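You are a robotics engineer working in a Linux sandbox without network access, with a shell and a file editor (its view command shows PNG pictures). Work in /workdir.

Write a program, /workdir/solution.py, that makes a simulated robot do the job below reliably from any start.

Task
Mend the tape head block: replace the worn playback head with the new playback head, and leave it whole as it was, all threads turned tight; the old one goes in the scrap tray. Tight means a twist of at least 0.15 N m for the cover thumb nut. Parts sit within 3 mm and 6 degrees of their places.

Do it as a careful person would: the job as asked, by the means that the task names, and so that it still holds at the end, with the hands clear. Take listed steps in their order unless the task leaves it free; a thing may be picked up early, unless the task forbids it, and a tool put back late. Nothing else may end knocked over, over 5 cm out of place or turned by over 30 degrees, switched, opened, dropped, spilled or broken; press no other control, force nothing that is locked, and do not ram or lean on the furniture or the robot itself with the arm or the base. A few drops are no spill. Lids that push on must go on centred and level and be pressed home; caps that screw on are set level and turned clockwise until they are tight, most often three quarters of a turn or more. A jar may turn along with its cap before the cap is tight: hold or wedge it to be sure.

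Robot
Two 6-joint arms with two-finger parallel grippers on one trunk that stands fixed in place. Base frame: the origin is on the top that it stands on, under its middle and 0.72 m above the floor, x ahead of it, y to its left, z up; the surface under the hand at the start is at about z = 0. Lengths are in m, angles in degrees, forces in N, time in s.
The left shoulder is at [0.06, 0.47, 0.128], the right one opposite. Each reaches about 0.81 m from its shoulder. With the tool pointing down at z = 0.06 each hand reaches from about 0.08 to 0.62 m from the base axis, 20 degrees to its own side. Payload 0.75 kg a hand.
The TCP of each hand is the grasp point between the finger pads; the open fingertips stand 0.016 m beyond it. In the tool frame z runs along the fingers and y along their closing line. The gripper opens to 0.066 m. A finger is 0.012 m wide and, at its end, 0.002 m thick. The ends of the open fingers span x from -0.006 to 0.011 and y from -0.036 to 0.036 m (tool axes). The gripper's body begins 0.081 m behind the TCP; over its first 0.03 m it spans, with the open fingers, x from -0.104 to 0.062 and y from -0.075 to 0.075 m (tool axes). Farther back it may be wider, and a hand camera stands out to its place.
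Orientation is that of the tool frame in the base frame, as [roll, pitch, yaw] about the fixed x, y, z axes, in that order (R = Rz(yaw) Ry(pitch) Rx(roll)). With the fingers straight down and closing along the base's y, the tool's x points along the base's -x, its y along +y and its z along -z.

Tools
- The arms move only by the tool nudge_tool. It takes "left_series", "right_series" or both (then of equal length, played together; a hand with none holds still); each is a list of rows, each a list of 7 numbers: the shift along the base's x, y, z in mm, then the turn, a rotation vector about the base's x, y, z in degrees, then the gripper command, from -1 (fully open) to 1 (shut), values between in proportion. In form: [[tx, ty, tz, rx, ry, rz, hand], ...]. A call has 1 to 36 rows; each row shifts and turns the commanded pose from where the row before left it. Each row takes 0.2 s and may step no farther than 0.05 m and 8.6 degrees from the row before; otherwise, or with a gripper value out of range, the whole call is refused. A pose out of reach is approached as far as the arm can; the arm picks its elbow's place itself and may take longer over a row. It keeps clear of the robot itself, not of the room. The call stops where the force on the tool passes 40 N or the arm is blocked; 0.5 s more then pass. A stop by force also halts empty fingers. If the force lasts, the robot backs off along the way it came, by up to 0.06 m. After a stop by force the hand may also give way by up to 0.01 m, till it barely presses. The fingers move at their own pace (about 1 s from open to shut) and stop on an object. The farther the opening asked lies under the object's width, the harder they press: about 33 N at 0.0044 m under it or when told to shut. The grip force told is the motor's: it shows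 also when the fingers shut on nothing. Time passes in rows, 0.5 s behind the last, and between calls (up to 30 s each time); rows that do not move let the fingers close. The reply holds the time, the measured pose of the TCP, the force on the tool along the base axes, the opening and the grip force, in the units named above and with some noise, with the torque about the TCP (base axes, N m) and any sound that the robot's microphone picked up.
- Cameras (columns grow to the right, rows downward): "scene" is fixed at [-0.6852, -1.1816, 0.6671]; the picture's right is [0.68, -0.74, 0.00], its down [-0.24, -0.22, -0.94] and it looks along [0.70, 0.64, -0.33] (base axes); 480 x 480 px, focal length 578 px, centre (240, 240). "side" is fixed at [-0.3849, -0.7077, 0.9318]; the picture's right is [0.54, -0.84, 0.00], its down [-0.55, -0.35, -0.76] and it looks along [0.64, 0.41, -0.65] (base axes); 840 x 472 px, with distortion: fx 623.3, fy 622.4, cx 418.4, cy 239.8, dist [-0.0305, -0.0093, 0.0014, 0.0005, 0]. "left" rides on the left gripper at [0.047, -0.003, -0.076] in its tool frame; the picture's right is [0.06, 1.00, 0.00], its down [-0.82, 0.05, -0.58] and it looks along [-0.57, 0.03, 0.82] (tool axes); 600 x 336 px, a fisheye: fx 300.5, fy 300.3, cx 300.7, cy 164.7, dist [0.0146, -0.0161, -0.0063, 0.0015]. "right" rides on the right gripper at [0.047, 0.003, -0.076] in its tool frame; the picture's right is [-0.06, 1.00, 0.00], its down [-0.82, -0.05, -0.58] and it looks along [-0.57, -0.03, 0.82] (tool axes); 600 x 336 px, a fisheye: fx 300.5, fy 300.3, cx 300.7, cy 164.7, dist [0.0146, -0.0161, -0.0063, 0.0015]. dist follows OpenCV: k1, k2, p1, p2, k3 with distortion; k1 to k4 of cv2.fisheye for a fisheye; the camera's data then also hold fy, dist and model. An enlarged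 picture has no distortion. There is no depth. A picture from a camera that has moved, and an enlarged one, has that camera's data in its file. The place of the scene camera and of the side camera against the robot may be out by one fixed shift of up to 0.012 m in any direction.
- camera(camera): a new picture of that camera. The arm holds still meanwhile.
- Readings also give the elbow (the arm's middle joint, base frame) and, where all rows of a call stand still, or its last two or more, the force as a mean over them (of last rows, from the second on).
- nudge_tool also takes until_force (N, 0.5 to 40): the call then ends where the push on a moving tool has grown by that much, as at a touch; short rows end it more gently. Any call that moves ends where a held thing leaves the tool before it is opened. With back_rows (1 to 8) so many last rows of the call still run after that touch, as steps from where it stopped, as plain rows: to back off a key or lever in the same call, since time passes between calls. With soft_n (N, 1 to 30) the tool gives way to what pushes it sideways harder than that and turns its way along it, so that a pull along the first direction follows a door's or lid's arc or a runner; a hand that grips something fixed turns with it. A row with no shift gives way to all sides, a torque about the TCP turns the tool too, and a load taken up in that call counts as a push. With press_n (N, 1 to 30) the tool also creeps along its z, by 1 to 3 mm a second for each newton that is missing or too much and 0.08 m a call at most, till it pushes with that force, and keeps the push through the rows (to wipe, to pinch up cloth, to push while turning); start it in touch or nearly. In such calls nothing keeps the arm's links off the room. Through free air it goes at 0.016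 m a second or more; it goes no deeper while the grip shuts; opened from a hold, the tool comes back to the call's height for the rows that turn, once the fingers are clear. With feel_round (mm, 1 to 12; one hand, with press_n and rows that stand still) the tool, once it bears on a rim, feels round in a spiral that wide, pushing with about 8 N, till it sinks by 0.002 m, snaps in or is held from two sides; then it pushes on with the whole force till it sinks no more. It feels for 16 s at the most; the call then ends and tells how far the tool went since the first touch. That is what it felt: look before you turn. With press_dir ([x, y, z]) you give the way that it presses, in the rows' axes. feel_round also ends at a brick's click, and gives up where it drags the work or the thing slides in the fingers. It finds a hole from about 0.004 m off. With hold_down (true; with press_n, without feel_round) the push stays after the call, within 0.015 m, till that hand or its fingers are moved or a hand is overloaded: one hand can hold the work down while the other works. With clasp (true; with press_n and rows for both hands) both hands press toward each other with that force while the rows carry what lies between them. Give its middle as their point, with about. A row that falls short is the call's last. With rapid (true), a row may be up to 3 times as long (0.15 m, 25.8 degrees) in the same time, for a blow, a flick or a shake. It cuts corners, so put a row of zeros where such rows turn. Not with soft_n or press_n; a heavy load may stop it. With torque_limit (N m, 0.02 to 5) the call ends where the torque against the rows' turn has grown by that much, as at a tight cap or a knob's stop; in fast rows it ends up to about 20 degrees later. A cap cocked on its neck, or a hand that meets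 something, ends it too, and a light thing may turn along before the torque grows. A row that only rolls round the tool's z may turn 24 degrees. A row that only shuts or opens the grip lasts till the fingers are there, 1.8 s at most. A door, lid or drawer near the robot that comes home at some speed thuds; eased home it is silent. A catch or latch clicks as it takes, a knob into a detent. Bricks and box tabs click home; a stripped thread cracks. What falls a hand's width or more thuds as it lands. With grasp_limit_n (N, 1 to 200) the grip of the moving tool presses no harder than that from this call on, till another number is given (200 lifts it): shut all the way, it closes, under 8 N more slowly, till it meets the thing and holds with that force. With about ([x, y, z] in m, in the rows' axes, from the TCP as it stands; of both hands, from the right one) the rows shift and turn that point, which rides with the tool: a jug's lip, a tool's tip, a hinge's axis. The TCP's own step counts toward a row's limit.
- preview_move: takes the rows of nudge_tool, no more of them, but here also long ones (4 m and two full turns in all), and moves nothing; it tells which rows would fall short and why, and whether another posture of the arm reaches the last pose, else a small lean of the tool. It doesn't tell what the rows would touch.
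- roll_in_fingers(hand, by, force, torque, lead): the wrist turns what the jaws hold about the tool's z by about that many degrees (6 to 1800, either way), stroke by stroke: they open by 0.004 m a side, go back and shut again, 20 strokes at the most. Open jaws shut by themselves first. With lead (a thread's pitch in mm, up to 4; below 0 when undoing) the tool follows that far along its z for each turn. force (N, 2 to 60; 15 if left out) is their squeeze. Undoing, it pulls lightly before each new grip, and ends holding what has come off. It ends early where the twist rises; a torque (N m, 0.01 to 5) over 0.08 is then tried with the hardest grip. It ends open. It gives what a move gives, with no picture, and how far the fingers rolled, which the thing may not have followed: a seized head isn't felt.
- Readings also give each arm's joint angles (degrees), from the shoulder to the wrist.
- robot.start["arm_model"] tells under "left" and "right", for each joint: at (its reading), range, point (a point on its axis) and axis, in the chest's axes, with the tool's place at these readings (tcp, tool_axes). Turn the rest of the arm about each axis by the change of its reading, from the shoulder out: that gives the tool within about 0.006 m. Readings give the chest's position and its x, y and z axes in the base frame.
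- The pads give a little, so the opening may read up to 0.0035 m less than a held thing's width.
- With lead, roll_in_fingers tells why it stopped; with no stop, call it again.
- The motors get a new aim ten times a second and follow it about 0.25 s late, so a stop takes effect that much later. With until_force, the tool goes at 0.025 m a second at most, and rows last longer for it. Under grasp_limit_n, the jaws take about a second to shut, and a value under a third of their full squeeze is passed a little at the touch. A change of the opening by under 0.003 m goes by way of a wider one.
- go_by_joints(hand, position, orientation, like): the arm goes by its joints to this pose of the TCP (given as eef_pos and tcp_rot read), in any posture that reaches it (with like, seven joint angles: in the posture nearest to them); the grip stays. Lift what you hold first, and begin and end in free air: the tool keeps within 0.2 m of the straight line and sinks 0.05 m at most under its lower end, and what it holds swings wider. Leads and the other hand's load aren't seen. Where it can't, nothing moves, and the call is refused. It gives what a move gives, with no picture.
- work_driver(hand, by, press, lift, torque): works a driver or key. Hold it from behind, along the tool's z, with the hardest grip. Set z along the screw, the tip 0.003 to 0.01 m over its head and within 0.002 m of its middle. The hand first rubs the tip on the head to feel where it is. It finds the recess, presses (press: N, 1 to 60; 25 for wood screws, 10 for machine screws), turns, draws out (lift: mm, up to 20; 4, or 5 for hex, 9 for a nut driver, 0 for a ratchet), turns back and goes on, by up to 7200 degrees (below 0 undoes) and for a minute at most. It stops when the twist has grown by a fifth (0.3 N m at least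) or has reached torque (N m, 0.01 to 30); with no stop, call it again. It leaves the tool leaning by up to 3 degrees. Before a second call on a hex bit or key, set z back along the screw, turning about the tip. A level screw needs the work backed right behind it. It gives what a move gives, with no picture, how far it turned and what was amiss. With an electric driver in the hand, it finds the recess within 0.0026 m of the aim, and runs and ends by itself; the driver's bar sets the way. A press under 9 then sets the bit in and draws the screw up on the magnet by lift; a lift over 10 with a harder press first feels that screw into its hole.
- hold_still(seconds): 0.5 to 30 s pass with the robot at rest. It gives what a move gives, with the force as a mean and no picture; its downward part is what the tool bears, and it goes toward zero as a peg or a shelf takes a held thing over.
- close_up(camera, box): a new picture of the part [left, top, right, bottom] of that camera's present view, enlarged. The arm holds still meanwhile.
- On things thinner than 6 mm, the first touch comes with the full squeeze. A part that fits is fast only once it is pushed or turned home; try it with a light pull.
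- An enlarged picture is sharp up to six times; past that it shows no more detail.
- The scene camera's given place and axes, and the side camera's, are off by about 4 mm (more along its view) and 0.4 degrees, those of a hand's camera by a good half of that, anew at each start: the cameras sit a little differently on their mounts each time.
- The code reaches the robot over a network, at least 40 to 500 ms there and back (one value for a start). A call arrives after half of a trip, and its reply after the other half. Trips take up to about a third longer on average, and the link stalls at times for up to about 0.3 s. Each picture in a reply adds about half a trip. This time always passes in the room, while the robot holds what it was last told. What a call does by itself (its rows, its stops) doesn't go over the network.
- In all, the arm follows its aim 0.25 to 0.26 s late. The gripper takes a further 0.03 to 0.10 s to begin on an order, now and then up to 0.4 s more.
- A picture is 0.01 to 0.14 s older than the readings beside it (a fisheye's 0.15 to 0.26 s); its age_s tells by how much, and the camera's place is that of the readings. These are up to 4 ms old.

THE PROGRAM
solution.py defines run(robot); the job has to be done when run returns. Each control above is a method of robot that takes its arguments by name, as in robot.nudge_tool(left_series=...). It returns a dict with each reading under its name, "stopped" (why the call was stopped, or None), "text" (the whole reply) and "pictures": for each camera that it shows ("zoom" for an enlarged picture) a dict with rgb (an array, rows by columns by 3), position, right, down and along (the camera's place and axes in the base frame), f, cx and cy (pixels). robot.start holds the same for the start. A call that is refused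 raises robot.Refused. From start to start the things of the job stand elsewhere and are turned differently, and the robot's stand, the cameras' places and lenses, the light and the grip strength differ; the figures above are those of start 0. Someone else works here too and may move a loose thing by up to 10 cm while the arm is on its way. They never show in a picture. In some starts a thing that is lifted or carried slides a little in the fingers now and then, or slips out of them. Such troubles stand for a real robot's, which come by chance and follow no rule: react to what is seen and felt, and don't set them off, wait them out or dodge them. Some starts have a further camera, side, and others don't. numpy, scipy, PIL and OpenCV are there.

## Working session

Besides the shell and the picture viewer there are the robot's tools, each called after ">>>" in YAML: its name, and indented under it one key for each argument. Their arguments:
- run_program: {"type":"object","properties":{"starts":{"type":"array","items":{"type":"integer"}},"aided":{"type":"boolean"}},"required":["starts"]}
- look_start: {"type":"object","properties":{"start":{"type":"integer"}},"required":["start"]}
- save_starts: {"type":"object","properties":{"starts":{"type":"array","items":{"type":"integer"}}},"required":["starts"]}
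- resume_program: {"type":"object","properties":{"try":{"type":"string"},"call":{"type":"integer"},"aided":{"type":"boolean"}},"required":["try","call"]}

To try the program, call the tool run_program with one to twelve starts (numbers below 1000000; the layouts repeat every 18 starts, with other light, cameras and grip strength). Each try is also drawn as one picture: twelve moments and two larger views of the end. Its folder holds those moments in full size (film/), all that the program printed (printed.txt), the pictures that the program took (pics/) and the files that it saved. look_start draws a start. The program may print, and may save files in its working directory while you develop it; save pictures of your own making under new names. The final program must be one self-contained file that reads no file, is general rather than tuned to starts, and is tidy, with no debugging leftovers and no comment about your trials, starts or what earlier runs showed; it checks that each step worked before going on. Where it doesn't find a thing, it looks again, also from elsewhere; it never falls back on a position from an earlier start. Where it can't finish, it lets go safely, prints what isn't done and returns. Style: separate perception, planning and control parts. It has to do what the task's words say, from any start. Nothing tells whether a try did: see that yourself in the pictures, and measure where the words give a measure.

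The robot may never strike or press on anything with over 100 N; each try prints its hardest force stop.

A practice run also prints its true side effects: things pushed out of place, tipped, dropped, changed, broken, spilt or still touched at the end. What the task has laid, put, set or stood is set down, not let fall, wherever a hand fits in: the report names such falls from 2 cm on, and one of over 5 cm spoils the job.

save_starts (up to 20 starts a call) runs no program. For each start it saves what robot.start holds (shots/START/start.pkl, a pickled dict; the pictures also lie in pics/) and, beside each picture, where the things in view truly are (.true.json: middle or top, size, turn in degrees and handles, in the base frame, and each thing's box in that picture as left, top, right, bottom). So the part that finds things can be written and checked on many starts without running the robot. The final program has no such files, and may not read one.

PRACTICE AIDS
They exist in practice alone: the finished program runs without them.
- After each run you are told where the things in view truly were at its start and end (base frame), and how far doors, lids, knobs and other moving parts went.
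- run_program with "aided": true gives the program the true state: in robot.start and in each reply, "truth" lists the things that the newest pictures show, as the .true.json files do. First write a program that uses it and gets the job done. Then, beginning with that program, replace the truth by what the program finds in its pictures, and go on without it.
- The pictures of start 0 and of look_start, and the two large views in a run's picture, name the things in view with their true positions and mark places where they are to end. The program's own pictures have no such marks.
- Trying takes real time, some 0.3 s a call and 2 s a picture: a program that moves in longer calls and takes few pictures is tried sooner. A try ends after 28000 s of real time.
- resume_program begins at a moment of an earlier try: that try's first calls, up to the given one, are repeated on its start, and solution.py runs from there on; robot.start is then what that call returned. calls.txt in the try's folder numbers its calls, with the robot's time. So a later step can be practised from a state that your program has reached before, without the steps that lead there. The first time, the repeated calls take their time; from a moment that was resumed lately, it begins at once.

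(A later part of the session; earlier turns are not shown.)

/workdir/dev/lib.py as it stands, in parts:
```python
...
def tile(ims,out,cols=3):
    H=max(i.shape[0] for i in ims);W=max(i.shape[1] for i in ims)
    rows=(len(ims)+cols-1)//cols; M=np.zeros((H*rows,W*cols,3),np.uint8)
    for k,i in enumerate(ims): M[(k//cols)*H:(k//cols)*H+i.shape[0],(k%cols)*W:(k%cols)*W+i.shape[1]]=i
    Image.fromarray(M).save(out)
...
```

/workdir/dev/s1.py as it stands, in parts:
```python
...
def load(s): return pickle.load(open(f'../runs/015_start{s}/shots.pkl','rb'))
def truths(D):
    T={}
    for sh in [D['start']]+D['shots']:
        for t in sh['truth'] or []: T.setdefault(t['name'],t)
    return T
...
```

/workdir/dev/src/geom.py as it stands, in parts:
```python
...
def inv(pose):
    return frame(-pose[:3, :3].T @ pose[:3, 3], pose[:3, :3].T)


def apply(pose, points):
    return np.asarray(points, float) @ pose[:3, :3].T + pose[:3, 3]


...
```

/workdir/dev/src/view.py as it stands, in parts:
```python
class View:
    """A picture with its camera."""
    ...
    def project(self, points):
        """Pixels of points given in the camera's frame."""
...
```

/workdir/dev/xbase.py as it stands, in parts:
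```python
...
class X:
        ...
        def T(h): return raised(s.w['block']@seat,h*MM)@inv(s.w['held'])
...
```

```bash
cd /workdir; cat dev/src/world.py dev/src/plan.py dev/src/arm.py
```

```text
class World:
    """A Kalman filter over the errors of the arms and cameras and the poses of the things."""

    def __init__(self):
        self.values, self.slots = {}, {}
        self.covariance = np.zeros((0, 0))

    def __getitem__(self, name):
        return self.values[name]

    def __contains__(self, name):
        return name in self.values

    def declare(self, name, value, covariance):
        """Takes in a pose or a vector, forgetting what was known of it."""
        if name not in self.slots:
            size = len(self.covariance)
            self.slots[name] = slice(size, size + len(covariance))
            self.covariance = np.pad(self.covariance, (0, len(covariance)))
        slot = self.slots[name]
        self.values[name] = value
        self.covariance[slot, :] = self.covariance[:, slot] = 0
        self.covariance[slot, slot] = covariance

    def loosen(self, name, covariance):
        self.covariance[self.slots[name], self.slots[name]] += covariance

    def _matrix(self, slopes):
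        matrix = np.zeros((6, len(self.covariance)))
        for name, slope in slopes.items():
            matrix[:, self.slots[name]] += slope
        return matrix

    def expect(self, model):
        """The pose that a model of a measurement predicts, and its covariance."""
        pose, slopes = model(self.values)
        matrix = self._matrix(slopes)
        return pose, matrix @ self.covariance @ matrix.T

    def learn(self, model, measured, noise):
        """Takes in a measured pose."""
        values, change = self.values, np.zeros(len(self.covariance))
        for _ in range(3):
            pose, slopes = model(values)
            matrix = self._matrix(slopes)
            gain = np.linalg.solve(matrix @ self.covariance @ matrix.T + noise, matrix @ self.covariance).T
            change = gain @ (untwist(inv(pose) @ measured) + matrix @ change)
            values = {name: value @ twist(change[self.slots[name]]) if value.ndim == 2
                      else value + change[self.slots[name]] for name, value in self.values.items()}
        rest = np.eye(len(change)) - gain @ matrix
        self.values, self.covariance = values, rest @ self.covariance @ rest.T + gain @ noise @ gain.T


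class Limb:
    """Where an arm and its camera truly are, given what the motors read."""

    def __init__(self, side, start, world):
        self.side, self.world = side, world
        self.chain = Chain(start['arm_model'][side], np.array(start['chest position']))
        self.joints, self.mount = side + ' joints', side + ' mount'
        world.declare(self.joints, np.zeros(8), np.diag(np.radians([2, 2, 2, 2, 2, 2, 4, 4]) ** 2))
        world.declare(self.mount, inv(tool_reading(start, side)) @ View(start['pictures'][side]).pose, spread(2.2, 0.25))

    def levers(self, angles):
        """The lever of the hand's weight about each joint."""
        tool, points, axes = self.chain.forward(angles)
        return np.sum(np.cross(tool[:3, 3] - 0.09 * tool[:3, 2] - points, -UP) * axes, 1)

    def error_slopes(self, angles):
        """How each joint's error grows with its offset and with the give of shoulder and elbow under weight."""
        return np.hstack([np.eye(6), np.diag(self.levers(angles))[:, 1:3]])

    def true_angles(self, angles, values=None):
        return angles + np.degrees(self.error_slopes(angles) @ (values or self.world.values)[self.joints])

    def tool(self, angles):
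        return self.chain.forward(self.true_angles(angles))[0]

    def angles_for(self, pose):
        """The readings at which the tool truly has this pose; None if it is out of reach."""
        true = self.chain.reach(pose)
        if true is None:
            return None
        angles = true
        for _ in range(3):
            angles = angles + true - self.true_angles(angles)
        return angles

    def sight_of(self, name, angles):
        """The model of a thing's pose in the camera's frame."""
        def model(values):
            true = self.true_angles(angles, values)
            in_tool = inv(self.chain.forward(true)[0]) @ values[name]
            in_camera = inv(values[self.mount]) @ in_tool
            joints = -adjoint(inv(in_tool)) @ self.chain.jacobian(true) @ self.error_slopes(angles)
            return in_camera, {name: np.eye(6), self.mount: -adjoint(inv(in_camera)), self.joints: joints}
        return model

    def sight_of_held(self, name):
        """The same for a thing whose pose is kept in the tool's frame."""
        def model(values):
            in_camera = inv(values[self.mount]) @ values[name]
            return in_camera, {name: np.eye(6), self.mount: -adjoint(inv(in_camera))}
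        return model

    def sight_of_fingers(self, values):
        return inv(values[self.mount]), {self.mount: -adjoint(values[self.mount])}


def tool_reading(reply, side):
    axes = Rotation.from_euler('xyz', reply[side + '_tcp_rot'], degrees=True).as_matrix()
    return frame(reply[side + '_eef_pos'], axes)
def hand_pose(position, heading, lean=0.0):
    """The tool pointing down, its camera looking along the heading; a lean tips the fingers that way."""
    return frame(position, rot((0, 0, heading)) @ rot((0, -lean, 0)) @ np.diag([-1.0, 1.0, -1.0]))


def raised(pose, height):
    return frame(pose[:3, 3] + height * UP, pose[:3, :3])


def hoist(limb, angles, height):
    """Joint angles with the tool straight above, at the height or as near to it as the arm reaches."""
    pose = limb.tool(angles)
    for rise in np.arange(height - pose[2, 3], 0, -0.005):
        lifted = limb.angles_for(raised(pose, rise))
        if lifted is not None:
            return lifted
    return angles


def joint_track(limb, start, goal, level=False, pace=0.036):
    """Joint angles in steps that fit a row; a level track keeps the tool from dipping."""
    ends = [limb.tool(angles) for angles in (start, goal)]
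    probe = [limb.chain.forward(start + (goal - start) * k / 6)[0] for k in range(7)]
    moves = np.array([untwist(inv(a) @ b) for a, b in zip(probe, probe[1:])])
    count = int(1 + 6 * max(np.linalg.norm(moves[:, :3], axis=1).max() / pace,
                            np.degrees(np.linalg.norm(moves[:, 3:], axis=1).max()) / 8))
    track = []
    for share in np.arange(1, count + 1) / count:
        angles = start + (goal - start) * share
        dip = ends[0][2, 3] * (1 - share) + ends[1][2, 3] * share - limb.tool(angles)[2, 3]
        if level and dip > MM:
            lifted = limb.chain.solve(raised(limb.chain.forward(angles)[0], dip), angles)
            angles = angles if lifted is None else lifted
        track.append(angles)
    return track


def route(limb, start, goal, height):
    """Up to the height, across, and down to the goal."""
    over_start, over_goal = hoist(limb, start, height), hoist(limb, goal, height)
    track = joint_track(limb, start, over_start, pace=0.025) if over_start is not start else []
    track += joint_track(limb, over_start, over_goal, level=True)
    return track + (joint_track(limb, over_goal, goal, pace=0.02) if over_goal is not goal else [])
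class Trouble(Exception):
    """A step did not work out."""


class Link:
    """The robot's controls, with its newest readings."""

    def __init__(self, robot):
        self.robot, self.readings = robot, robot.start

    def call(self, control, **arguments):
        try:
            reply = getattr(self.robot, control)(**arguments)
        except self.robot.Refused as refusal:
            raise Trouble(f'{control} was refused: {refusal}')
        if 'time' in reply:
            self.readings = reply
        return reply


class Arm:
    """Moves one arm to true poses, making up for the sag and the friction of its joints."""
    FRICTION = np.array([0.15, 1.05, 0.4, 0.1, 0.2, 0.15])  # degrees by which a turning joint trails its command
    DROOP = np.array([0.0, -2.7, -1.5, 0.0, 0.0, 0.0])  # degrees for each metre of lever
    SMALLEST_STEP = np.array([0.07, 0.13, 0.13, 0.05, 0.05, 0.12])
    OPEN = 66 * MM

    def __init__(self, link, limb):
        self.link, self.limb, self.chain, self.side = link, limb, limb.chain, limb.side
        self.aim, self.aim_known = tool_reading(link.readings, self.side), False
        self.opening = self.OPEN
        self.leads = np.array([-self.FRICTION, self.FRICTION])

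    @property
    def angles(self):
        near = np.array(self.link.readings[self.side + '_joint angles'])[Chain.JOINTS]
        angles = self.chain.solve(tool_reading(self.link.readings, self.side), near)
        return near if angles is None or np.abs(angles - near).max() > 3 else angles

    @property
    def pose(self):
        return self.limb.tool(self.angles)

    @property
    def gap(self):
        return self.link.readings[self.side + '_finger_gap']

    def command_for(self, angles, way=0):
        """The command that holds the joints at these angles, or drives them there the given way (-1, 0, 1)."""
        lead = self.leads.mean(0) + way * (self.leads[1] - self.leads[0]) / 2
        return angles + self.DROOP * self.limb.levers(angles) + lead

    def send(self, steps, **options):
        """Plays (joint command, opening) steps, one a row; gives the reason if it was stopped."""
        rows, aims, aim = [], [], self.aim
        for command, opening in steps:
            move = untwist(inv(aim) @ self.chain.forward(command)[0])
            rolls = np.linalg.norm(move[:3]) < 0.02 * MM and np.linalg.norm(move[3:5]) < 1e-4
            if rolls:
                move[:5] = 0
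            count = int(1 + max(np.linalg.norm(move[:3]) / 0.049, np.degrees(np.linalg.norm(move[3:])) / (23.9 if rolls else 8.5)))
            shift, turn = aim[:3, :3] @ move[:3] / count, np.degrees(aim[:3, :3] @ move[3:]) / count
            for _ in range(count):
                aim = frame(aim[:3, 3] + shift, rot(turn) @ aim[:3, :3])
                rows.append([*map(float, shift / MM), *map(float, turn), float(np.clip(1 - 2 * opening / self.OPEN, -1, 1))])
                aims.append(aim)
            self.opening = opening
        for first in range(0, len(rows), 36):
            reply = self.link.call('nudge_tool', **{self.side + '_series': rows[first:first + 36]}, **options)
            if reply['stopped']:
                self.aim, self.aim_known = tool_reading(reply, self.side), False
                return reply['stopped']
            self.aim = aims[first:first + 36][-1]
        return None

    def find_aim(self):
        """Makes the commanded pose known again, as it is not at the start or after a stop. Needs free air."""
        if not self.aim_known:
            aim = self.chain.forward(self.command_for(self.angles))[0]
            self.link.call('go_by_joints', hand=self.side, position=aim[:3, 3].tolist(),
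                           orientation=Rotation.from_matrix(aim[:3, :3]).as_euler('xyz', degrees=True).tolist(),
                           like=self.link.readings[self.side + '_joint angles'])
            self.aim, self.aim_known = aim, True

    def follow(self, track, rest=True, **options):
        """Goes through joint angles, one set a row."""
        steps, previous, way = [], self.angles, np.zeros(6)
        for angles in track:
            way = np.where(np.abs(angles - previous) > 0.02, np.sign(angles - previous), way)
            steps.append((self.command_for(angles, way), self.opening))
            previous = angles
        steps += [steps[-1], (self.command_for(previous), self.opening)] if rest else []
        return self.send(steps, **options)

    def solve(self, pose):
        angles = self.limb.angles_for(pose)
        if angles is None:
            raise Trouble(f'the {self.side} arm does not reach {np.round(pose[:3, 3], 3)}')
        return angles

    def line_to(self, pose, pace):
        """Joint angles along the straight way to a pose."""
        start = self.pose
        move = untwist(inv(start) @ pose)
        count = int(1 + max(np.linalg.norm(move[:3]) / pace, np.degrees(np.linalg.norm(move[3:])) / 6))
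        return [self.solve(start @ twist(move * k / count)) for k in range(1, count + 1)]

    def slide(self, pose, pace=6 * MM):
        """Goes straight to a pose nearby."""
        stopped = self.follow(self.line_to(pose, pace))
        if stopped:
            raise Trouble(stopped)

    def touch(self, pose, force=6.0, pace=3 * MM):
        """Goes straight toward a pose; tells whether something stopped the tool on the way."""
        track = self.line_to(pose, pace)
        lead_in = self.command_for(self.angles, np.sign(track[-1] - self.angles) * 0.8)
        self.send([(lead_in, self.opening)])
        return self.follow(track + track[-1:], rest=False, until_force=force) is not None

    def swing(self, track):
        """Goes along a planned track in free air."""
        self.find_aim()
        self.leads = (self.leads + [-self.FRICTION, self.FRICTION]) / 2
        stopped = self.follow(track)
        if stopped:
            raise Trouble(stopped)

    def settle(self, pose, across=0.5 * MM, along=1.0 * MM, tries=8):
        """Edges the joints on till the tool rests at a pose; the wrist makes up for what the big joints miss."""
        scale = np.concatenate([[across, across, along], np.radians([0.7, 0.7, 0.4]) * max(1, across / (0.5 * MM))])
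        for _ in range(tries):
            angles = self.angles
            miss = untwist(inv(self.limb.tool(angles)) @ pose) / scale
            if max(np.linalg.norm(miss[:2]), np.abs(miss[2:]).max()) < 1:
                return True
            slopes = np.radians(self.chain.jacobian(angles)) / scale[:, None]
            active = np.ones(6, bool)
            for joints in (slice(0, 3), slice(0, 6), slice(0, 0)):
                step = np.linalg.lstsq(slopes * active, miss, rcond=None)[0]
                active[joints] &= np.abs(step[joints]) > self.SMALLEST_STEP[joints]
            way, goal = np.sign(step) * active, angles + step
            if self.send([(self.command_for(goal, way), self.opening)] * 2 + [(self.command_for(goal), self.opening)]):
                return False
            short = np.clip(goal - self.angles, -0.5, 0.5)
            for joint in np.flatnonzero(active):
                self.leads[int(way[joint] > 0), joint] += 0.8 * short[joint]
            self.leads = np.clip(self.leads, [-self.FRICTION - 0.9, self.FRICTION - 0.9], [0.9 - self.FRICTION, 0.9 + self.FRICTION])
        return False

    def set_fingers(self, opening, **options):
        """Opens or shuts the fingers and waits for them."""
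        self.opening = opening
        row = [0.0] * 6 + [float(np.clip(1 - 2 * opening / self.OPEN, -1, 1))]
        self.link.call('nudge_tool', **{self.side + '_series': [row]}, **options)

    def strokes(self, centre, start, turn, opening, count, **options):
        """Turns what lies between the fingers by strokes of the last joint, coming back open each time."""
        def at(roll):
            return np.append(centre[:5], roll)
        rolls = start + np.linspace(0, turn, int(abs(turn) / 23.5) + 2)
        steps = [(at(start), 0.0)] + [(at(roll), 0.0) for roll in rolls[1:]]
        steps += [(at(roll), opening) for roll in rolls[::-1]]
        return self.send(steps * count, **options)
```

```bash
cd /workdir; cat dev/xbase.py dev/lib.py dev/s1.py dev/xbuild.sh dev/l1.py; cat dev/bundle.py | head -30
```

```text
import pickle, time
np.set_printoptions(precision=2, suppress=True, linewidth=200)
LOG=[]
class Rec:
    def __init__(s,r): s.r=r; s.start=r.start; s.Refused=r.Refused
    def __getattr__(s,name):
        def f(**k):
            t=time.time(); r=getattr(s.r,name)(**k)
            LOG.append((name,dict(k,wall=time.time()-t),{a:(b if a!='pictures' else {c:{e:f for e,f in d.items() if e!='rgb'} for c,d in b.items()}) for a,b in r.items()})); return r
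        return f
class X:
    def __init__(s, robot):
        s.link=Link(Rec(robot)); s.w=World(); s.start=robot.start
        s.arms={h:Arm(s.link,Limb(h,robot.start,s.w)) for h in ('left','right')}
        s.seen={h:None for h in s.arms}; s.fit=[]; s.held=None; s.parts={'nut0':1,'nut1':1,'cover':1,'shield':1}
    def save(s): pickle.dump(LOG,open('log.pkl','wb')); pickle.dump(s.fit,open('fits.pkl','wb'))
    def show(s,a,tag=''):
        l=s.link.readings; h=a.side; T=inv(s.w['block'])@a.pose
        print(f"#{len(LOG)} {tag} t={l['time']} inblock={T[:3,3]*1000} tilt={np.degrees(T[:2,2])} lag={a.chain.solve(a.aim,a.angles)-a.angles} F={l[h+'_contact_force']} T={l[h+'_wrist_torque']} gap={l[h+'_finger_gap']} gf={l[h+'_grasp_force']} stop={l['stopped'] and l['stopped'][:60]} {[x for x in l['text'].splitlines() if 'ound' in x or 'click' in x]}")
    def travel(s,a,T,z=0.14): a.swing(route(a.limb,a.angles,a.solve(T),z))
    def park(s,a):
        q=a.solve(hand_pose([0.26,0.45*(1 if a.side=='left' else -1),0.30],0)); m=q.copy(); m[[0,5]]=a.angles[[0,5]]
        a.swing(joint_track(a.limb,a.angles,m)+joint_track(a.limb,m,q))
    def view(s,a,box=(100,0,500,336)):
        v=View(s.link.call('close_up',camera=a.side,box=list(box))['pictures']['zoom'])
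        v.blocked=finger_mask(v,inv(s.w[a.limb.mount]),a.gap)
        s.fit.append(dict(n=len(LOG),side=a.side,cam=a.pose@s.w[a.limb.mount],mount=s.w[a.limb.mount],gap=a.gap,parts=dict(s.parts),block=s.w['block']))
        return v
    def fingers(s,a,v):
        L=a.limb; b=v.blocked; v.blocked=b*False
        g,C=s.w.expect(L.sight_of_fingers); f=search(v,finger_shape(a.gap),g,C*2+spread(0.3,0.02)); v.blocked=b
        s.w.learn(L.sight_of_fingers,f.pose,f.covariance+spread(0.2,0.05)); print('fingers',round(f.support,2),s.w[L.mount][:3,3]*1000)
    def shape(s):
        S=plate_shape()
        if s.parts.get('head'): S.add(head_shape(),frame((PLAY*MM,0,0.019)))
        if s.parts['cover']: S.add(cover_shape(),frame((0,0,0.058)))
        if s.parts['shield']: S.add(shield_shape(),frame((PLAY*MM,0,0.017)))
        for k in (0,1):
            if s.parts[f'nut{k}']: S.add(nut_shape(),frame((STUDS[k]*MM,0,0.062)))
        return S
    def block(s,a,v=None,loose=0.3):
        L=a.limb; h=a.side; v=v or s.view(a); q=a.angles
        if s.seen[h] is not None: s.w.loosen(L.joints,np.diag(np.r_[np.radians(0.008)**2*np.abs(q-s.seen[h]),0,0]))
        s.seen[h]=q; s.w.loosen('block',spread((loose,loose,0),(0,0,loose/3)))
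        m=L.sight_of('block',q); g,C=s.w.expect(m)
        f=search(v,s.shape(),g,C*2+spread(1,0.3),[(s.held,inv(s.w[L.mount])@s.w['held'])] if s.held else ()); e=untwist(inv(g)@f.pose)
        if f.support>0.5: s.w.learn(m,f.pose,f.covariance+spread(0.1,0.03))
        s.fit[-1].update(fit=f.pose,cam=a.pose@s.w[a.limb.mount],block=s.w['block'])
        print(f'#{len(LOG)} block sup={f.support:.2f} n={f.count:.0f} innov={e[:3]*1000} {np.degrees(e[3:])} -> {s.w["block"][:3,3]*1000} {yaw_of(s.w["block"]):.1f}')
        return f
    def at(s,x,y,z,heading=90,lean=0): return s.w['block']@hand_pose(np.array([x,y,z])*MM,heading,lean)
    def tr(s,*names):
        for t in LOG[-1][2]['truth']:
            if t['name'] in names: print('   ',t['name'],apply(inv(s.w['block']),t['centre'])*1000,wrap(t['yaw']-yaw_of(s.w['block'])))
    def settle(s,a,T,**k):
        n=len(LOG); ok=a.settle(T,**k); e=untwist(inv(a.pose)@T); print('   settle',ok,len(LOG)-n,e[:3]*1000,np.degrees(e[3:]),'leads',a.leads.ravel())
    def begin(s,a):
        pl=[t for t in s.start['truth'] if t['name']=='head block plate'][0]
        s.w.declare('block',flat(*pl['centre'][:2],0,pl['yaw']),spread((4,4,0.3),(0.05,0.05,1.5)))
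        for b in s.arms.values():
            if b is not a: s.park(b)
        s.travel(a,s.at(0,45,170),0.22); v=s.view(a); s.fingers(a,v); s.block(a,v)
        s.travel(a,s.at(50,35,140,130)); s.block(a)
    def put(s,a,xy,z,heading,gap):
        T=hand_pose([*xy,z*MM],heading); s.travel(a,raised(T,0.012))
        r=a.touch(raised(T,-0.008)); print('put',r,a.pose[:3,3]*1000,s.link.readings[a.side+'_contact_force'])
        a.set_fingers(gap*MM); a.slide(raised(a.pose,0.06),0.015)
    def thing(s,a,name,shape,v=None):
        v=v or s.view(a); m=a.limb.sight_of(name,a.angles); g,C=s.w.expect(m); f=search(v,shape,g,C*2+spread(0.5,0.2)); e=untwist(inv(g)@f.pose)
        if f.support>0.35: s.w.learn(m,f.pose,f.covariance+spread(0.1,0.03))
        print(f'#{len(LOG)} {name} sup={f.support:.2f} n={f.count:.0f} innov={e[:3]*1000} {np.degrees(e[3:])} -> {s.w[name][:3,3]*1000} {yaw_of(s.w[name]):.1f}')
    def inhand(s,a,v):
        m=a.limb.sight_of_held('held'); g,C=s.w.expect(m); f=search(v,s.held,g,C*2+spread(0.2,0.1)); e=untwist(inv(g)@f.pose)
        if f.support>0.3: s.w.learn(m,f.pose,f.covariance+spread(0.1,0.03))
        s.fit[-1].update(held=f.pose,guess=g)
        print(f'#{len(LOG)} held sup={f.support:.2f} n={f.count:.0f} innov={e[:3]*1000} {np.degrees(e[3:])} -> {s.w["held"][:3,3]*1000}')
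    def pick(s,a,name,shape,xy,yaw,z,heading,opening,yawsd=2):
        s.w.declare(name,flat(*xy,0,yaw),spread((2,2,0.3),(0.2,0.2,yawsd)))
        G=hand_pose([0,0,z*MM],heading); a.opening=opening*MM
        s.travel(a,raised(s.w[name]@G,0.07),0.12); s.thing(a,name,shape)
        a.slide(raised(s.w[name]@G,0.022),0.015); s.thing(a,name,shape); s.settle(a,raised(s.w[name]@G,0.02),across=0.8*MM,along=2*MM); a.slide(s.w[name]@G)
        a.set_fingers(0,grasp_limit_n=30); H=inv(a.pose)@s.w[name]; print('gap',a.gap,'in hand',H[:3,3]*1000)
        H[1,3]=0; s.held=shape; A=adjoint(inv(H)); s.w.declare('held',H,A@spread((0.7,0.3,0.7),(0.5,1.0,1.0))@A.T)
        a.slide(raised(a.pose,0.02)); s.inhand(a,s.view(a))
    def truly(s,name):
        B=[t for t in LOG[-1][2]['truth'] if t['name']=='head block plate']
        for t in LOG[-1][2]['truth']:
            if t['name']==name: print('    truth',name,apply(inv(s.w['block']),t['centre'])*1000,wrap(t['yaw']-yaw_of(s.w['block'])),t['tilt'],'block',B and (B[0]['centre'],B[0]['yaw']))
    def insert(s,a,seat,gap,force,name):
        def T(h): return raised(s.w['block']@seat,h*MM)@inv(s.w['held'])
        s.travel(a,T(gap+15),0.14); v=s.view(a); s.inhand(a,v); s.block(a,v)
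        a.slide(T(gap+3)); v=s.view(a); s.inhand(a,v); s.block(a,v); s.settle(a,T(gap+3),across=0.35*MM,along=1.5*MM)
        r=a.touch(T(-6),force); s.show(a,'touch'); print('   part in block',(inv(s.w['block']@seat)@a.pose@s.w['held'])[:3,3]*1000); s.view(a); s.truly(name)
        return T
import json, glob, pickle, os, sys, time
from PIL import Image
_here=os.path.dirname(os.path.abspath(__file__))
for _n in open(_here+'/parts.txt').read().split():
    exec(compile(open(f'{_here}/src/{_n}.py').read(), f'{_here}/src/{_n}.py','exec'))
np.set_printoptions(precision=2, suppress=True, linewidth=200)
def loadpic(f):
    d=json.load(open(f[:-4]+'.json')); d['rgb']=np.array(Image.open(f).convert('RGB')); return d
def draw(view, items, scale=1.5, img=None):
    im=cv2.resize(view.rgb if img is None else img,None,fx=scale,fy=scale,interpolation=cv2.INTER_CUBIC)
    for it in items:
        shape,pose,col=it[:3]
        t=Trace(view,shape,pose,it[3] if len(it)>3 else ())
        for p in t.pixels:
            q=((p+0.5)*scale-0.5)*16
            cv2.circle(im,(int(q[0]),int(q[1])),10,col,-1,cv2.LINE_AA,4)
    return im
def tile(ims,out,cols=3):
    H=max(i.shape[0] for i in ims);W=max(i.shape[1] for i in ims)
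    rows=(len(ims)+cols-1)//cols; M=np.zeros((H*rows,W*cols,3),np.uint8)
    for k,i in enumerate(ims): M[(k//cols)*H:(k//cols)*H+i.shape[0],(k%cols)*W:(k%cols)*W+i.shape[1]]=i
    Image.fromarray(M).save(out)
def loadrun(d):
    """list of (name, args, reply) with pictures' rgb put back"""
    log=pickle.load(open(d+'/log.pkl','rb'))
    files=sorted(f for f in glob.glob(d+'/pics/*.png') if not os.path.basename(f).startswith('000'))
    files.sort(key=lambda f:int(os.path.basename(f).split('_')[0]))
    k=0
    for name,args,r in log:
        for c,p in r.get('pictures',{}).items():
            p['file']=files[k]; k+=1
    return log
def getpic(r):
    p=list(r['pictures'].values())[0]; p=dict(p); p['rgb']=np.array(Image.open(p['file']).convert('RGB')); return p
from lib import *
STARTS=[0,1,3,7,8,9,10,11,13,15,16,17]
def load(s): return pickle.load(open(f'../runs/015_start{s}/shots.pkl','rb'))
def truths(D):
    T={}
    for sh in [D['start']]+D['shots']:
        for t in sh['truth'] or []: T.setdefault(t['name'],t)
    return T
if __name__=='__main__':
    ims=[]
    for s in (9,11):
        D=load(s); ims+=[sh['pic']['rgb'] for sh in D['shots'] if sh['tag']=='out']
    tile(ims,'/tmp/m1.png',3)
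#!/bin/bash
# experiment build: library parts + xbase + stdin
cd /workdir; (for n in $(cat dev/parts.txt); do cat dev/src/$n.py; echo; echo; done; cat dev/xbase.py; cat) > solution.py
from lib import *
def truth(s):
    T={}
    for f in glob.glob(f'../shots/{s}/pics/*.true.json'):
        for t in json.load(open(f))['things']:
            T.setdefault(t['name'],t)
    return T
if __name__=='__main__':
  for s in range(18):
    T=truth(s); b=T['head block plate']; B=flat(*b['centre'][:2],0,b['yaw'])
    def d(p): return '/'.join('%3d'%(1000*np.hypot(p[0]-0.06,p[1]-y)) for y in (0.47,-0.47))
    N=dict(centre=[9,9,9],tilt=-1); h=T.get('playback head',N); tr=T.get('scrap tray',N); bo=T.get('spare head board',N); le=T.get('head block leaflet',N)
    st=pickle.load(open(f'../shots/{s}/start.pkl','rb'))
    print(s,'blk',b['centre'][:2],int(b['yaw']),'n-',d(apply(B,[-.088,0,0])),'c',d(b['centre']),'P',d(apply(B,[.048,0,0])),'n+',d(apply(B,[.088,0,0])),'tray',tr['centre'][:2],d(tr['centre']),'head',h['centre'],h['tilt'],d(h['centre']),'h-b %d'%(1000*np.hypot(*(np.array(h['centre'])-bo['centre'])[:2])),'side' in st['pictures'],[k for k in T if k not in ('head block plate','tape guide','hum shield','head cover','erase head','record head','playback head','cover thumb nut','worn playback head','scrap','scrap tray','head block leaflet','spare head board')])
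from lib import *
from scipy.spatial import cKDTree
def darkmask(v):
    v.blocked=cv2.dilate((cv2.morphologyEx((v.rgb.max(2)<35).astype(np.uint8),cv2.MORPH_OPEN,np.ones((25,25)))),np.ones((9,9)))>0
def bundle(build,P,free,obs,tols=(3,2,1.5,1.2,1,1),sig=2.0):
    """obs: list of [view, pose, screens, (build kwargs)]"""
    P=dict(P); P0=dict(P)
    for tol in tols:
        cache={}
        H=np.eye(len(free))/sig**2; b=np.array([(P0[k]-P[k])/sig**2 for k in free]); sup=[]; stats={}
        for o in obs:
            key=o[3] if len(o)>3 else ()
            if key not in cache:
                S=build(P,*key); D=[]
                for k in free:
                    for e in (0.003,-0.003):
                        Q=dict(P); Q[k]+=e; E=build(Q,*key).edges
                        if E.shape==S.edges.shape: break
                    D.append((E[:,:3]-S.edges[:,:3])/e if E.shape==S.edges.shape else 0*S.edges[:,:3])
                cache[key]=(S,np.array(D),cKDTree(S.edges[:,:6]))
            S,D,tree=cache[key]
            f=refine(o[0],S,o[1],spread(10,5),o[2],(tol,tol)); o[1]=f.pose; sup.append(f.support)
            t=Trace(o[0],S,o[1],o[2]); off,tr=t.match(tol)
            idx=tree.query(t.edges[:,:6])[1]
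            Jp=np.einsum('knj,nj->nk',D[:,idx],t.slopes[:,:3])
            w=tr*t.weights/(1+(off/tol)**2)/(4*tol**2)
            A=t.slopes.T@(t.slopes*w[:,None])+np.linalg.inv(spread(10,5)); Bm=t.slopes.T@(Jp*w[:,None])
            H+=Jp.T@(Jp*w[:,None])-Bm.T@np.linalg.solve(A,Bm)
            b+=Jp.T@(w*off)-Bm.T@np.linalg.solve(A,t.slopes.T@(w*off))
            for k in np.unique(t.edges[:,14]):
```

View /workdir/start0/pics/000_side.png

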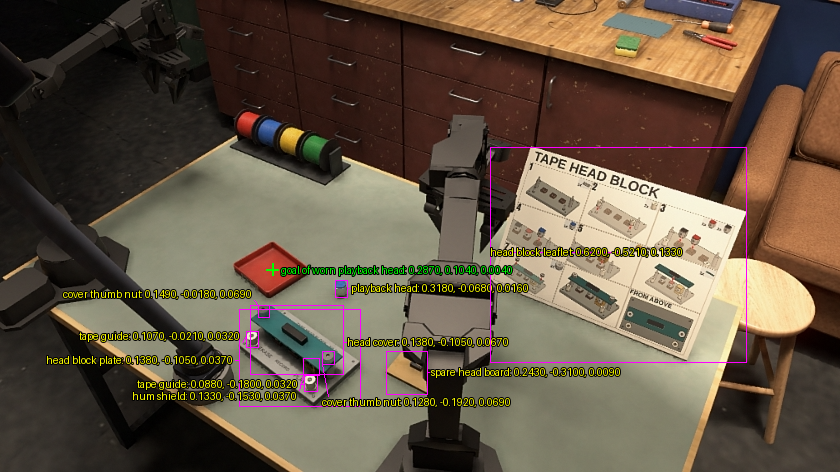

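```bash
cd /workdir/dev; python l1.py; python - <<'E'
from s1 import *
D=load(9)
for k,t in truths(D).items(): print(k,t)
ims=[]
for s in (9,13,7):
    D=load(s); ims+=[sh['pic']['rgb'] for sh in D['shots'] if sh['tag']=='out']
    print(s,[(sh['tag'],sh['side']) for sh in D['shots']])
tile(ims,'/tmp/m1.png',3)
E
```

```text
0 blk [0.138, -0.105] -97 n- 495/460 c 580/373 P 626/325 n+ 665/285 tray [9, 9] 12356/13023 head [0.318, -0.068, 0.016] 0 596/477 h-b 253 True []
1 blk [0.346, 0.04] 72 n- 575/498 c 516/584 P 488/631 n+ 466/671 tray [0.128, 0.177] 300/650 head [0.455, 0.161, 0.016] 0 501/744 h-b 174 True []
2 blk [0.186, -0.109] -74 n- 504/457 c 592/382 P 640/344 n+ 680/314 tray [0.204, 0.129] 370/616 head [0.099, -0.257, 0.016] 0 728/216 h-b 117 True []
3 blk [0.281, -0.115] -98 n- 549/499 c 625/418 P 667/374 n+ 703/339 tray [0.256, 0.117] 403/618 head [0.318, -0.365, 0.011] 90 873/278 h-b 68 True []
4 blk [0.248, -0.1] -102 n- 526/500 c 600/415 P 642/368 n+ 677/330 tray [0.266, 0.114] 411/619 head [0.371, -0.088, 0.016] 0 638/492 h-b 211 True []
5 blk [0.202, -0.034] -46 n- 448/505 c 523/458 P 566/438 n+ 602/424 tray [0.256, 0.179] 350/677 head [0.38, -0.121, 0.016] 0 672/473 h-b 162 True []
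6 blk [0.169, -0.035] -123 n- 458/532 c 516/448 P 551/403 n+ 582/366 tray [0.215, 0.17] 337/658 head [0.306, -0.018, 0.016] 0 546/514 h-b 249 True []
7 blk [0.353, -0.142] -42 n- 598/448 c 678/439 P 723/442 n+ 760/448 tray [0.269, 0.081] 441/589 head [0.347, -0.313, 0.025] 0 833/327 h-b 42 True []
8 blk [0.152, -0.078] -89 n- 468/488 c 555/402 P 603/356 n+ 642/318 tray [0.207, 0.132] 368/619 head [0.277, -0.108, 0.016] 0 617/422 h-b 218 True []
9 blk [0.32, -0.02] 32 n- 567/443 c 554/519 P 553/562 n+ 555/598 tray [0.172, 0.137] 351/617 head [0.388, 0.182, 0.011] 90 436/729 h-b 85 True []
10 blk [0.132, 0.027] -95 n- 364/590 c 448/502 P 495/454 n+ 534/414 tray [0.275, 0.22] 329/722 head [0.349, 0.122, 0.016] 0 452/658 h-b 325 True []
11 blk [0.197, -0.034] -99 n- 443/544 c 522/457 P 566/409 n+ 603/370 tray [0.13, 0.179] 299/652 head [0.09, -0.249, 0.011] 90 719/223 h-b 75 True []
12 blk [0.217, -0.097] -138 n- 554/485 c 588/404 P 611/361 n+ 632/327 tray [0.217, 0.114] 389/604 head [0.351, -0.269, 0.016] 0 794/353 h-b 143 True []
13 blk [0.175, -0.149] -127 n- 573/425 c 629/340 P 662/295 n+ 692/258 tray [9, 9] 12356/13023 head [0.181, -0.392, 0.016] 0 870/143 h-b 123 True ['tall diffuser block', 'short diffuser block']
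14 blk [0.118, -0.163] -86 n- 547/398 c 635/312 P 683/266 n+ 723/228 tray [0.293, 0.001] 523/525 head [0.311, -0.268, 0.016] 0 779/322 h-b 121 True []
15 blk [0.193, -0.057] -106 n- 469/521 c 543/433 P 585/385 n+ 621/345 tray [0.212, 0.181] 326/668 head [0.36, -0.146, 0.016] 0 685/441 h-b 160 True []
16 blk [0.256, 0.013] -85 n- 414/600 c 497/521 P 543/479 n+ 581/444 tray [0.307, 0.207] 360/720 head [0.343, -0.194, 0.011] 90 721/395 h-b 75 True []
17 blk [0.304, 0.001] -26 n- 460/535 c 528/530 P 567/533 n+ 601/539 tray [0.132, 0.147] 330/621 head [0.344, 0.34, 0.016] 0 312/858 h-b 111 True []
head block plate {'name': 'head block plate', 'centre': [0.32, -0.02, 0.037], 'size': [0.21, 0.12, 0.074], 'yaw': 32.0, 'tilt': 0, 'foot_top_z': [0.0, 0.074]}
tape guide {'name': 'tape guide', 'centre': [0.274, -0.097, 0.032], 'size': [0.019, 0.019, 0.022], 'yaw': 32.0, 'tilt': 0, 'foot_top_z': [0.021, 0.043]}
hum shield {'name': 'hum shield', 'centre': [0.361, 0.005, 0.037], 'size': [0.031, 0.031, 0.039], 'yaw': 32.0, 'tilt': 0, 'foot_top_z': [0.017, 0.056]}
head cover {'name': 'head cover', 'centre': [0.32, -0.02, 0.067], 'size': [0.2, 0.048, 0.018], 'yaw': 32.0, 'tilt': 0, 'foot_top_z': [0.058, 0.076]}
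erase head {'name': 'erase head', 'centre': [0.279, -0.045, 0.035], 'size': [0.022, 0.022, 0.032], 'yaw': 32.0, 'tilt': 0, 'foot_top_z': [0.019, 0.051]}
record head {'name': 'record head', 'centre': [0.32, -0.02, 0.035], 'size': [0.022, 0.022, 0.032], 'yaw': 32.0, 'tilt': 0, 'foot_top_z': [0.019, 0.051]}
playback head {'name': 'playback head', 'centre': [0.388, 0.182, 0.011], 'size': [0.022, 0.022, 0.032], 'yaw': 163.0, 'tilt': 90, 'foot_top_z': [0.0, 0.022]}
cover thumb nut {'name': 'cover thumb nut', 'centre': [0.245, -0.066, 0.069], 'size': [0.022, 0.022, 0.015], 'yaw': 32.0, 'tilt': 0, 'foot_top_z': [0.062, 0.077]}
worn playback head {'name': 'worn playback head', 'centre': [0.361, 0.005, 0.035], 'size': [0.022, 0.022, 0.032], 'yaw': 32.0, 'tilt': 0, 'foot_top_z': [0.019, 0.051]}
scrap {'name': 'scrap', 'top': [0.172, 0.137, 0.004], 'size': [0.124, 0.104], 'yaw': 96.0}
spare head board {'name': 'spare head board', 'centre': [0.431, 0.256, 0.009], 'size': [0.09, 0.09, 0.018], 'yaw': 50.0, 'tilt': 0, 'foot_top_z': [0.0, 0.018]}
scrap tray {'name': 'scrap tray', 'centre': [0.172, 0.137, 0.011], 'size': [0.13, 0.11, 0.022], 'yaw': 96.0, 'tilt': 0, 'foot_top_z': [0.0, 0.022]}
head block leaflet {'name': 'head block leaflet', 'centre': [0.43, 0.62, 0.133], 'size': [0.42, 0.193, 0.265], 'yaw': 35.0, 'tilt': 0, 'foot_top_z': [0.0, 0.265]}
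9 [('out', 'left'), ('out', 'left'), ('out', 'left'), ('fingers', 'left'), ('head block plate', 'left'), ('scrap tray', 'left'), ('playback head', 'left'), ('playback head', 'left'), ('out', 'right'), ('out', 'right'), ('out', 'right'), ('fingers', 'right'), ('head block plate', 'right')]
13 [('out', 'left'), ('out', 'left'), ('out', 'left'), ('fingers', 'left'), ('head block plate', 'left'), ('scrap tray', 'left'), ('out', 'right'), ('out', 'right'), ('out', 'right'), ('fingers', 'right'), ('head block plate', 'right'), ('playback head', 'right'), ('playback head', 'right')]
7 [('out', 'left'), ('out', 'left'), ('out', 'left'), ('fingers', 'left'), ('head block plate', 'left'), ('scrap tray', 'left'), ('out', 'right'), ('out', 'right'), ('out', 'right'), ('fingers', 'right'), ('head block plate', 'right'), ('playback head', 'right'), ('playback head', 'right')]
```

View /tmp/m1.png

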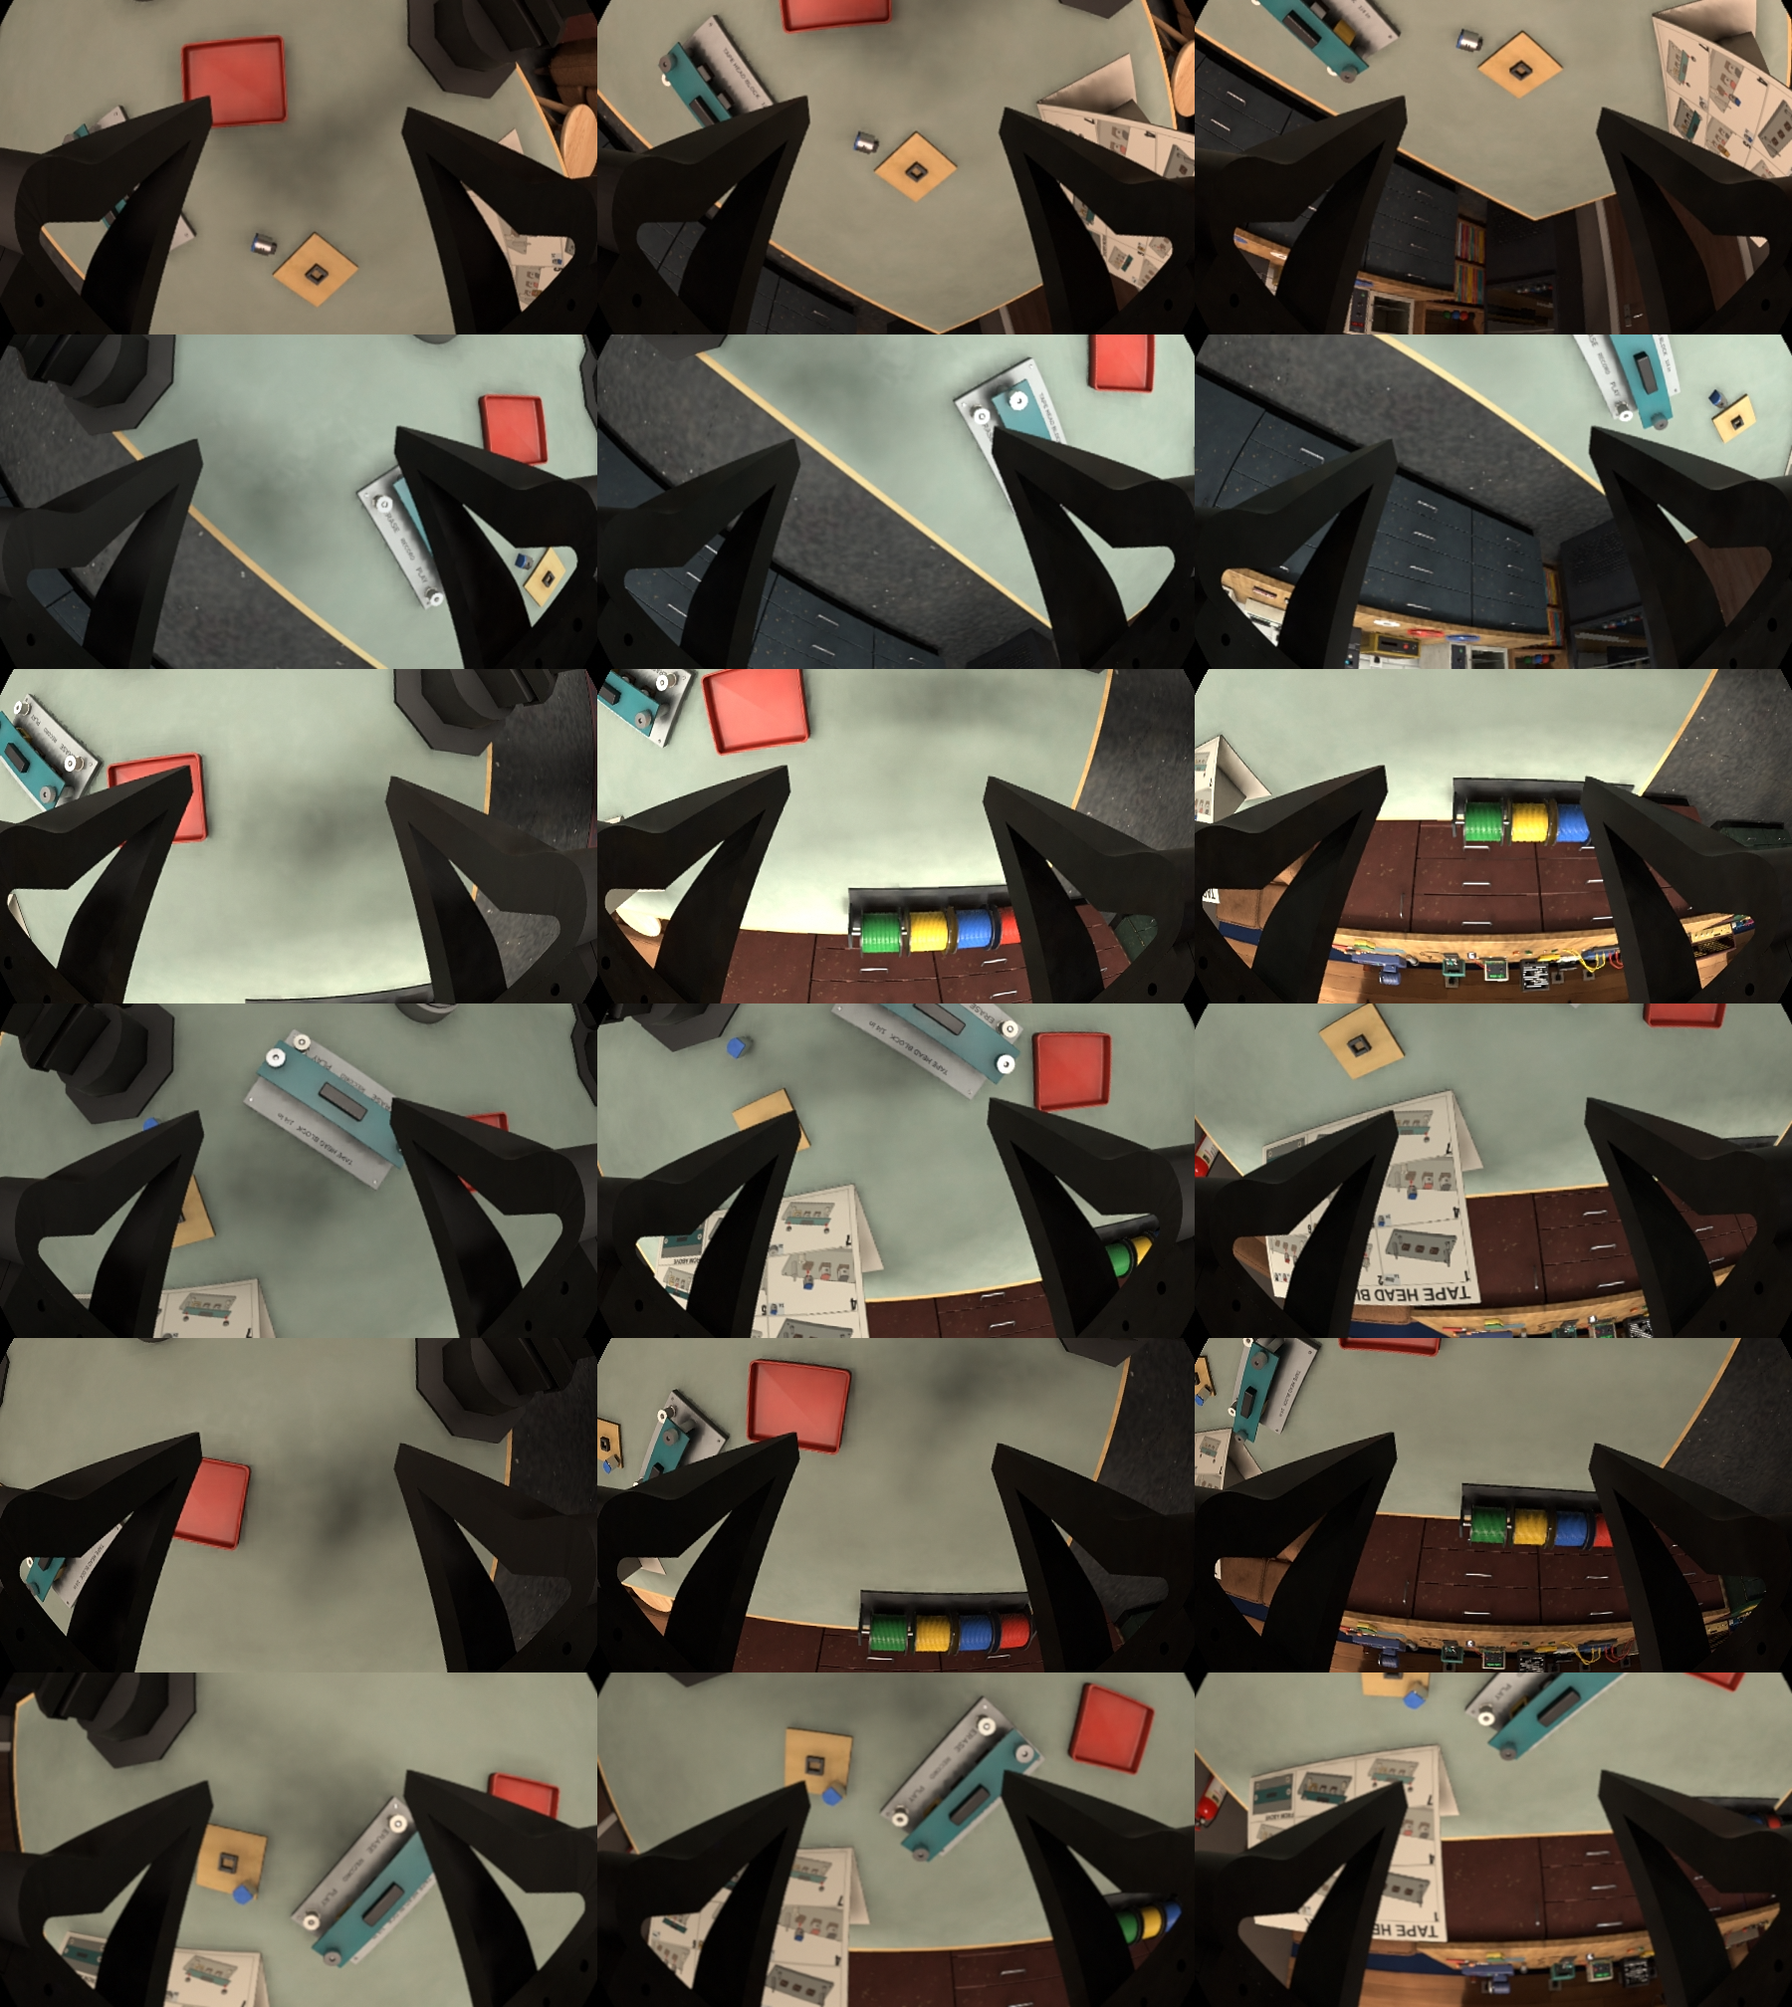

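```bash
cd /workdir/dev; python - <<'E'
from s1 import *
ims=[]
for s in (3,9,11,16,7,0):
    D=load(s); T=truths(D)['playback head']
    for sh in D['shots']:
        if sh['tag']=='playback head':
            v=View(sh['pic']); p=v.project(apply(inv(v.pose),T['centre'])); x,y=np.clip(p.astype(int),110,490)
            ims.append(cv2.resize(v.rgb[y-110:y+110,x-110:x+110],None,fx=1.6,fy=1.6,interpolation=cv2.INTER_CUBIC))
    print(s,T)
tile(ims,'/tmp/m1.png',4)
E
```

```text
3 {'name': 'playback head', 'centre': [0.318, -0.365, 0.011], 'size': [0.022, 0.022, 0.032], 'yaw': 42.0, 'tilt': 90, 'foot_top_z': [0.0, 0.022]}
9 {'name': 'playback head', 'centre': [0.388, 0.182, 0.011], 'size': [0.022, 0.022, 0.032], 'yaw': 163.0, 'tilt': 90, 'foot_top_z': [0.0, 0.022]}
11 {'name': 'playback head', 'centre': [0.09, -0.249, 0.011], 'size': [0.022, 0.022, 0.032], 'yaw': -4.0, 'tilt': 90, 'foot_top_z': [0.0, 0.022]}
16 {'name': 'playback head', 'centre': [0.343, -0.194, 0.011], 'size': [0.022, 0.022, 0.032], 'yaw': 96.0, 'tilt': 90, 'foot_top_z': [-0.001, 0.023]}
7 {'name': 'playback head', 'centre': [0.347, -0.313, 0.025], 'size': [0.022, 0.022, 0.032], 'yaw': 35.0, 'tilt': 0, 'foot_top_z': [0.009, 0.041]}
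0 {'name': 'playback head', 'centre': [0.318, -0.068, 0.016], 'size': [0.022, 0.022, 0.032], 'yaw': 35.0, 'tilt': 0, 'foot_top_z': [0.0, 0.032]}
```

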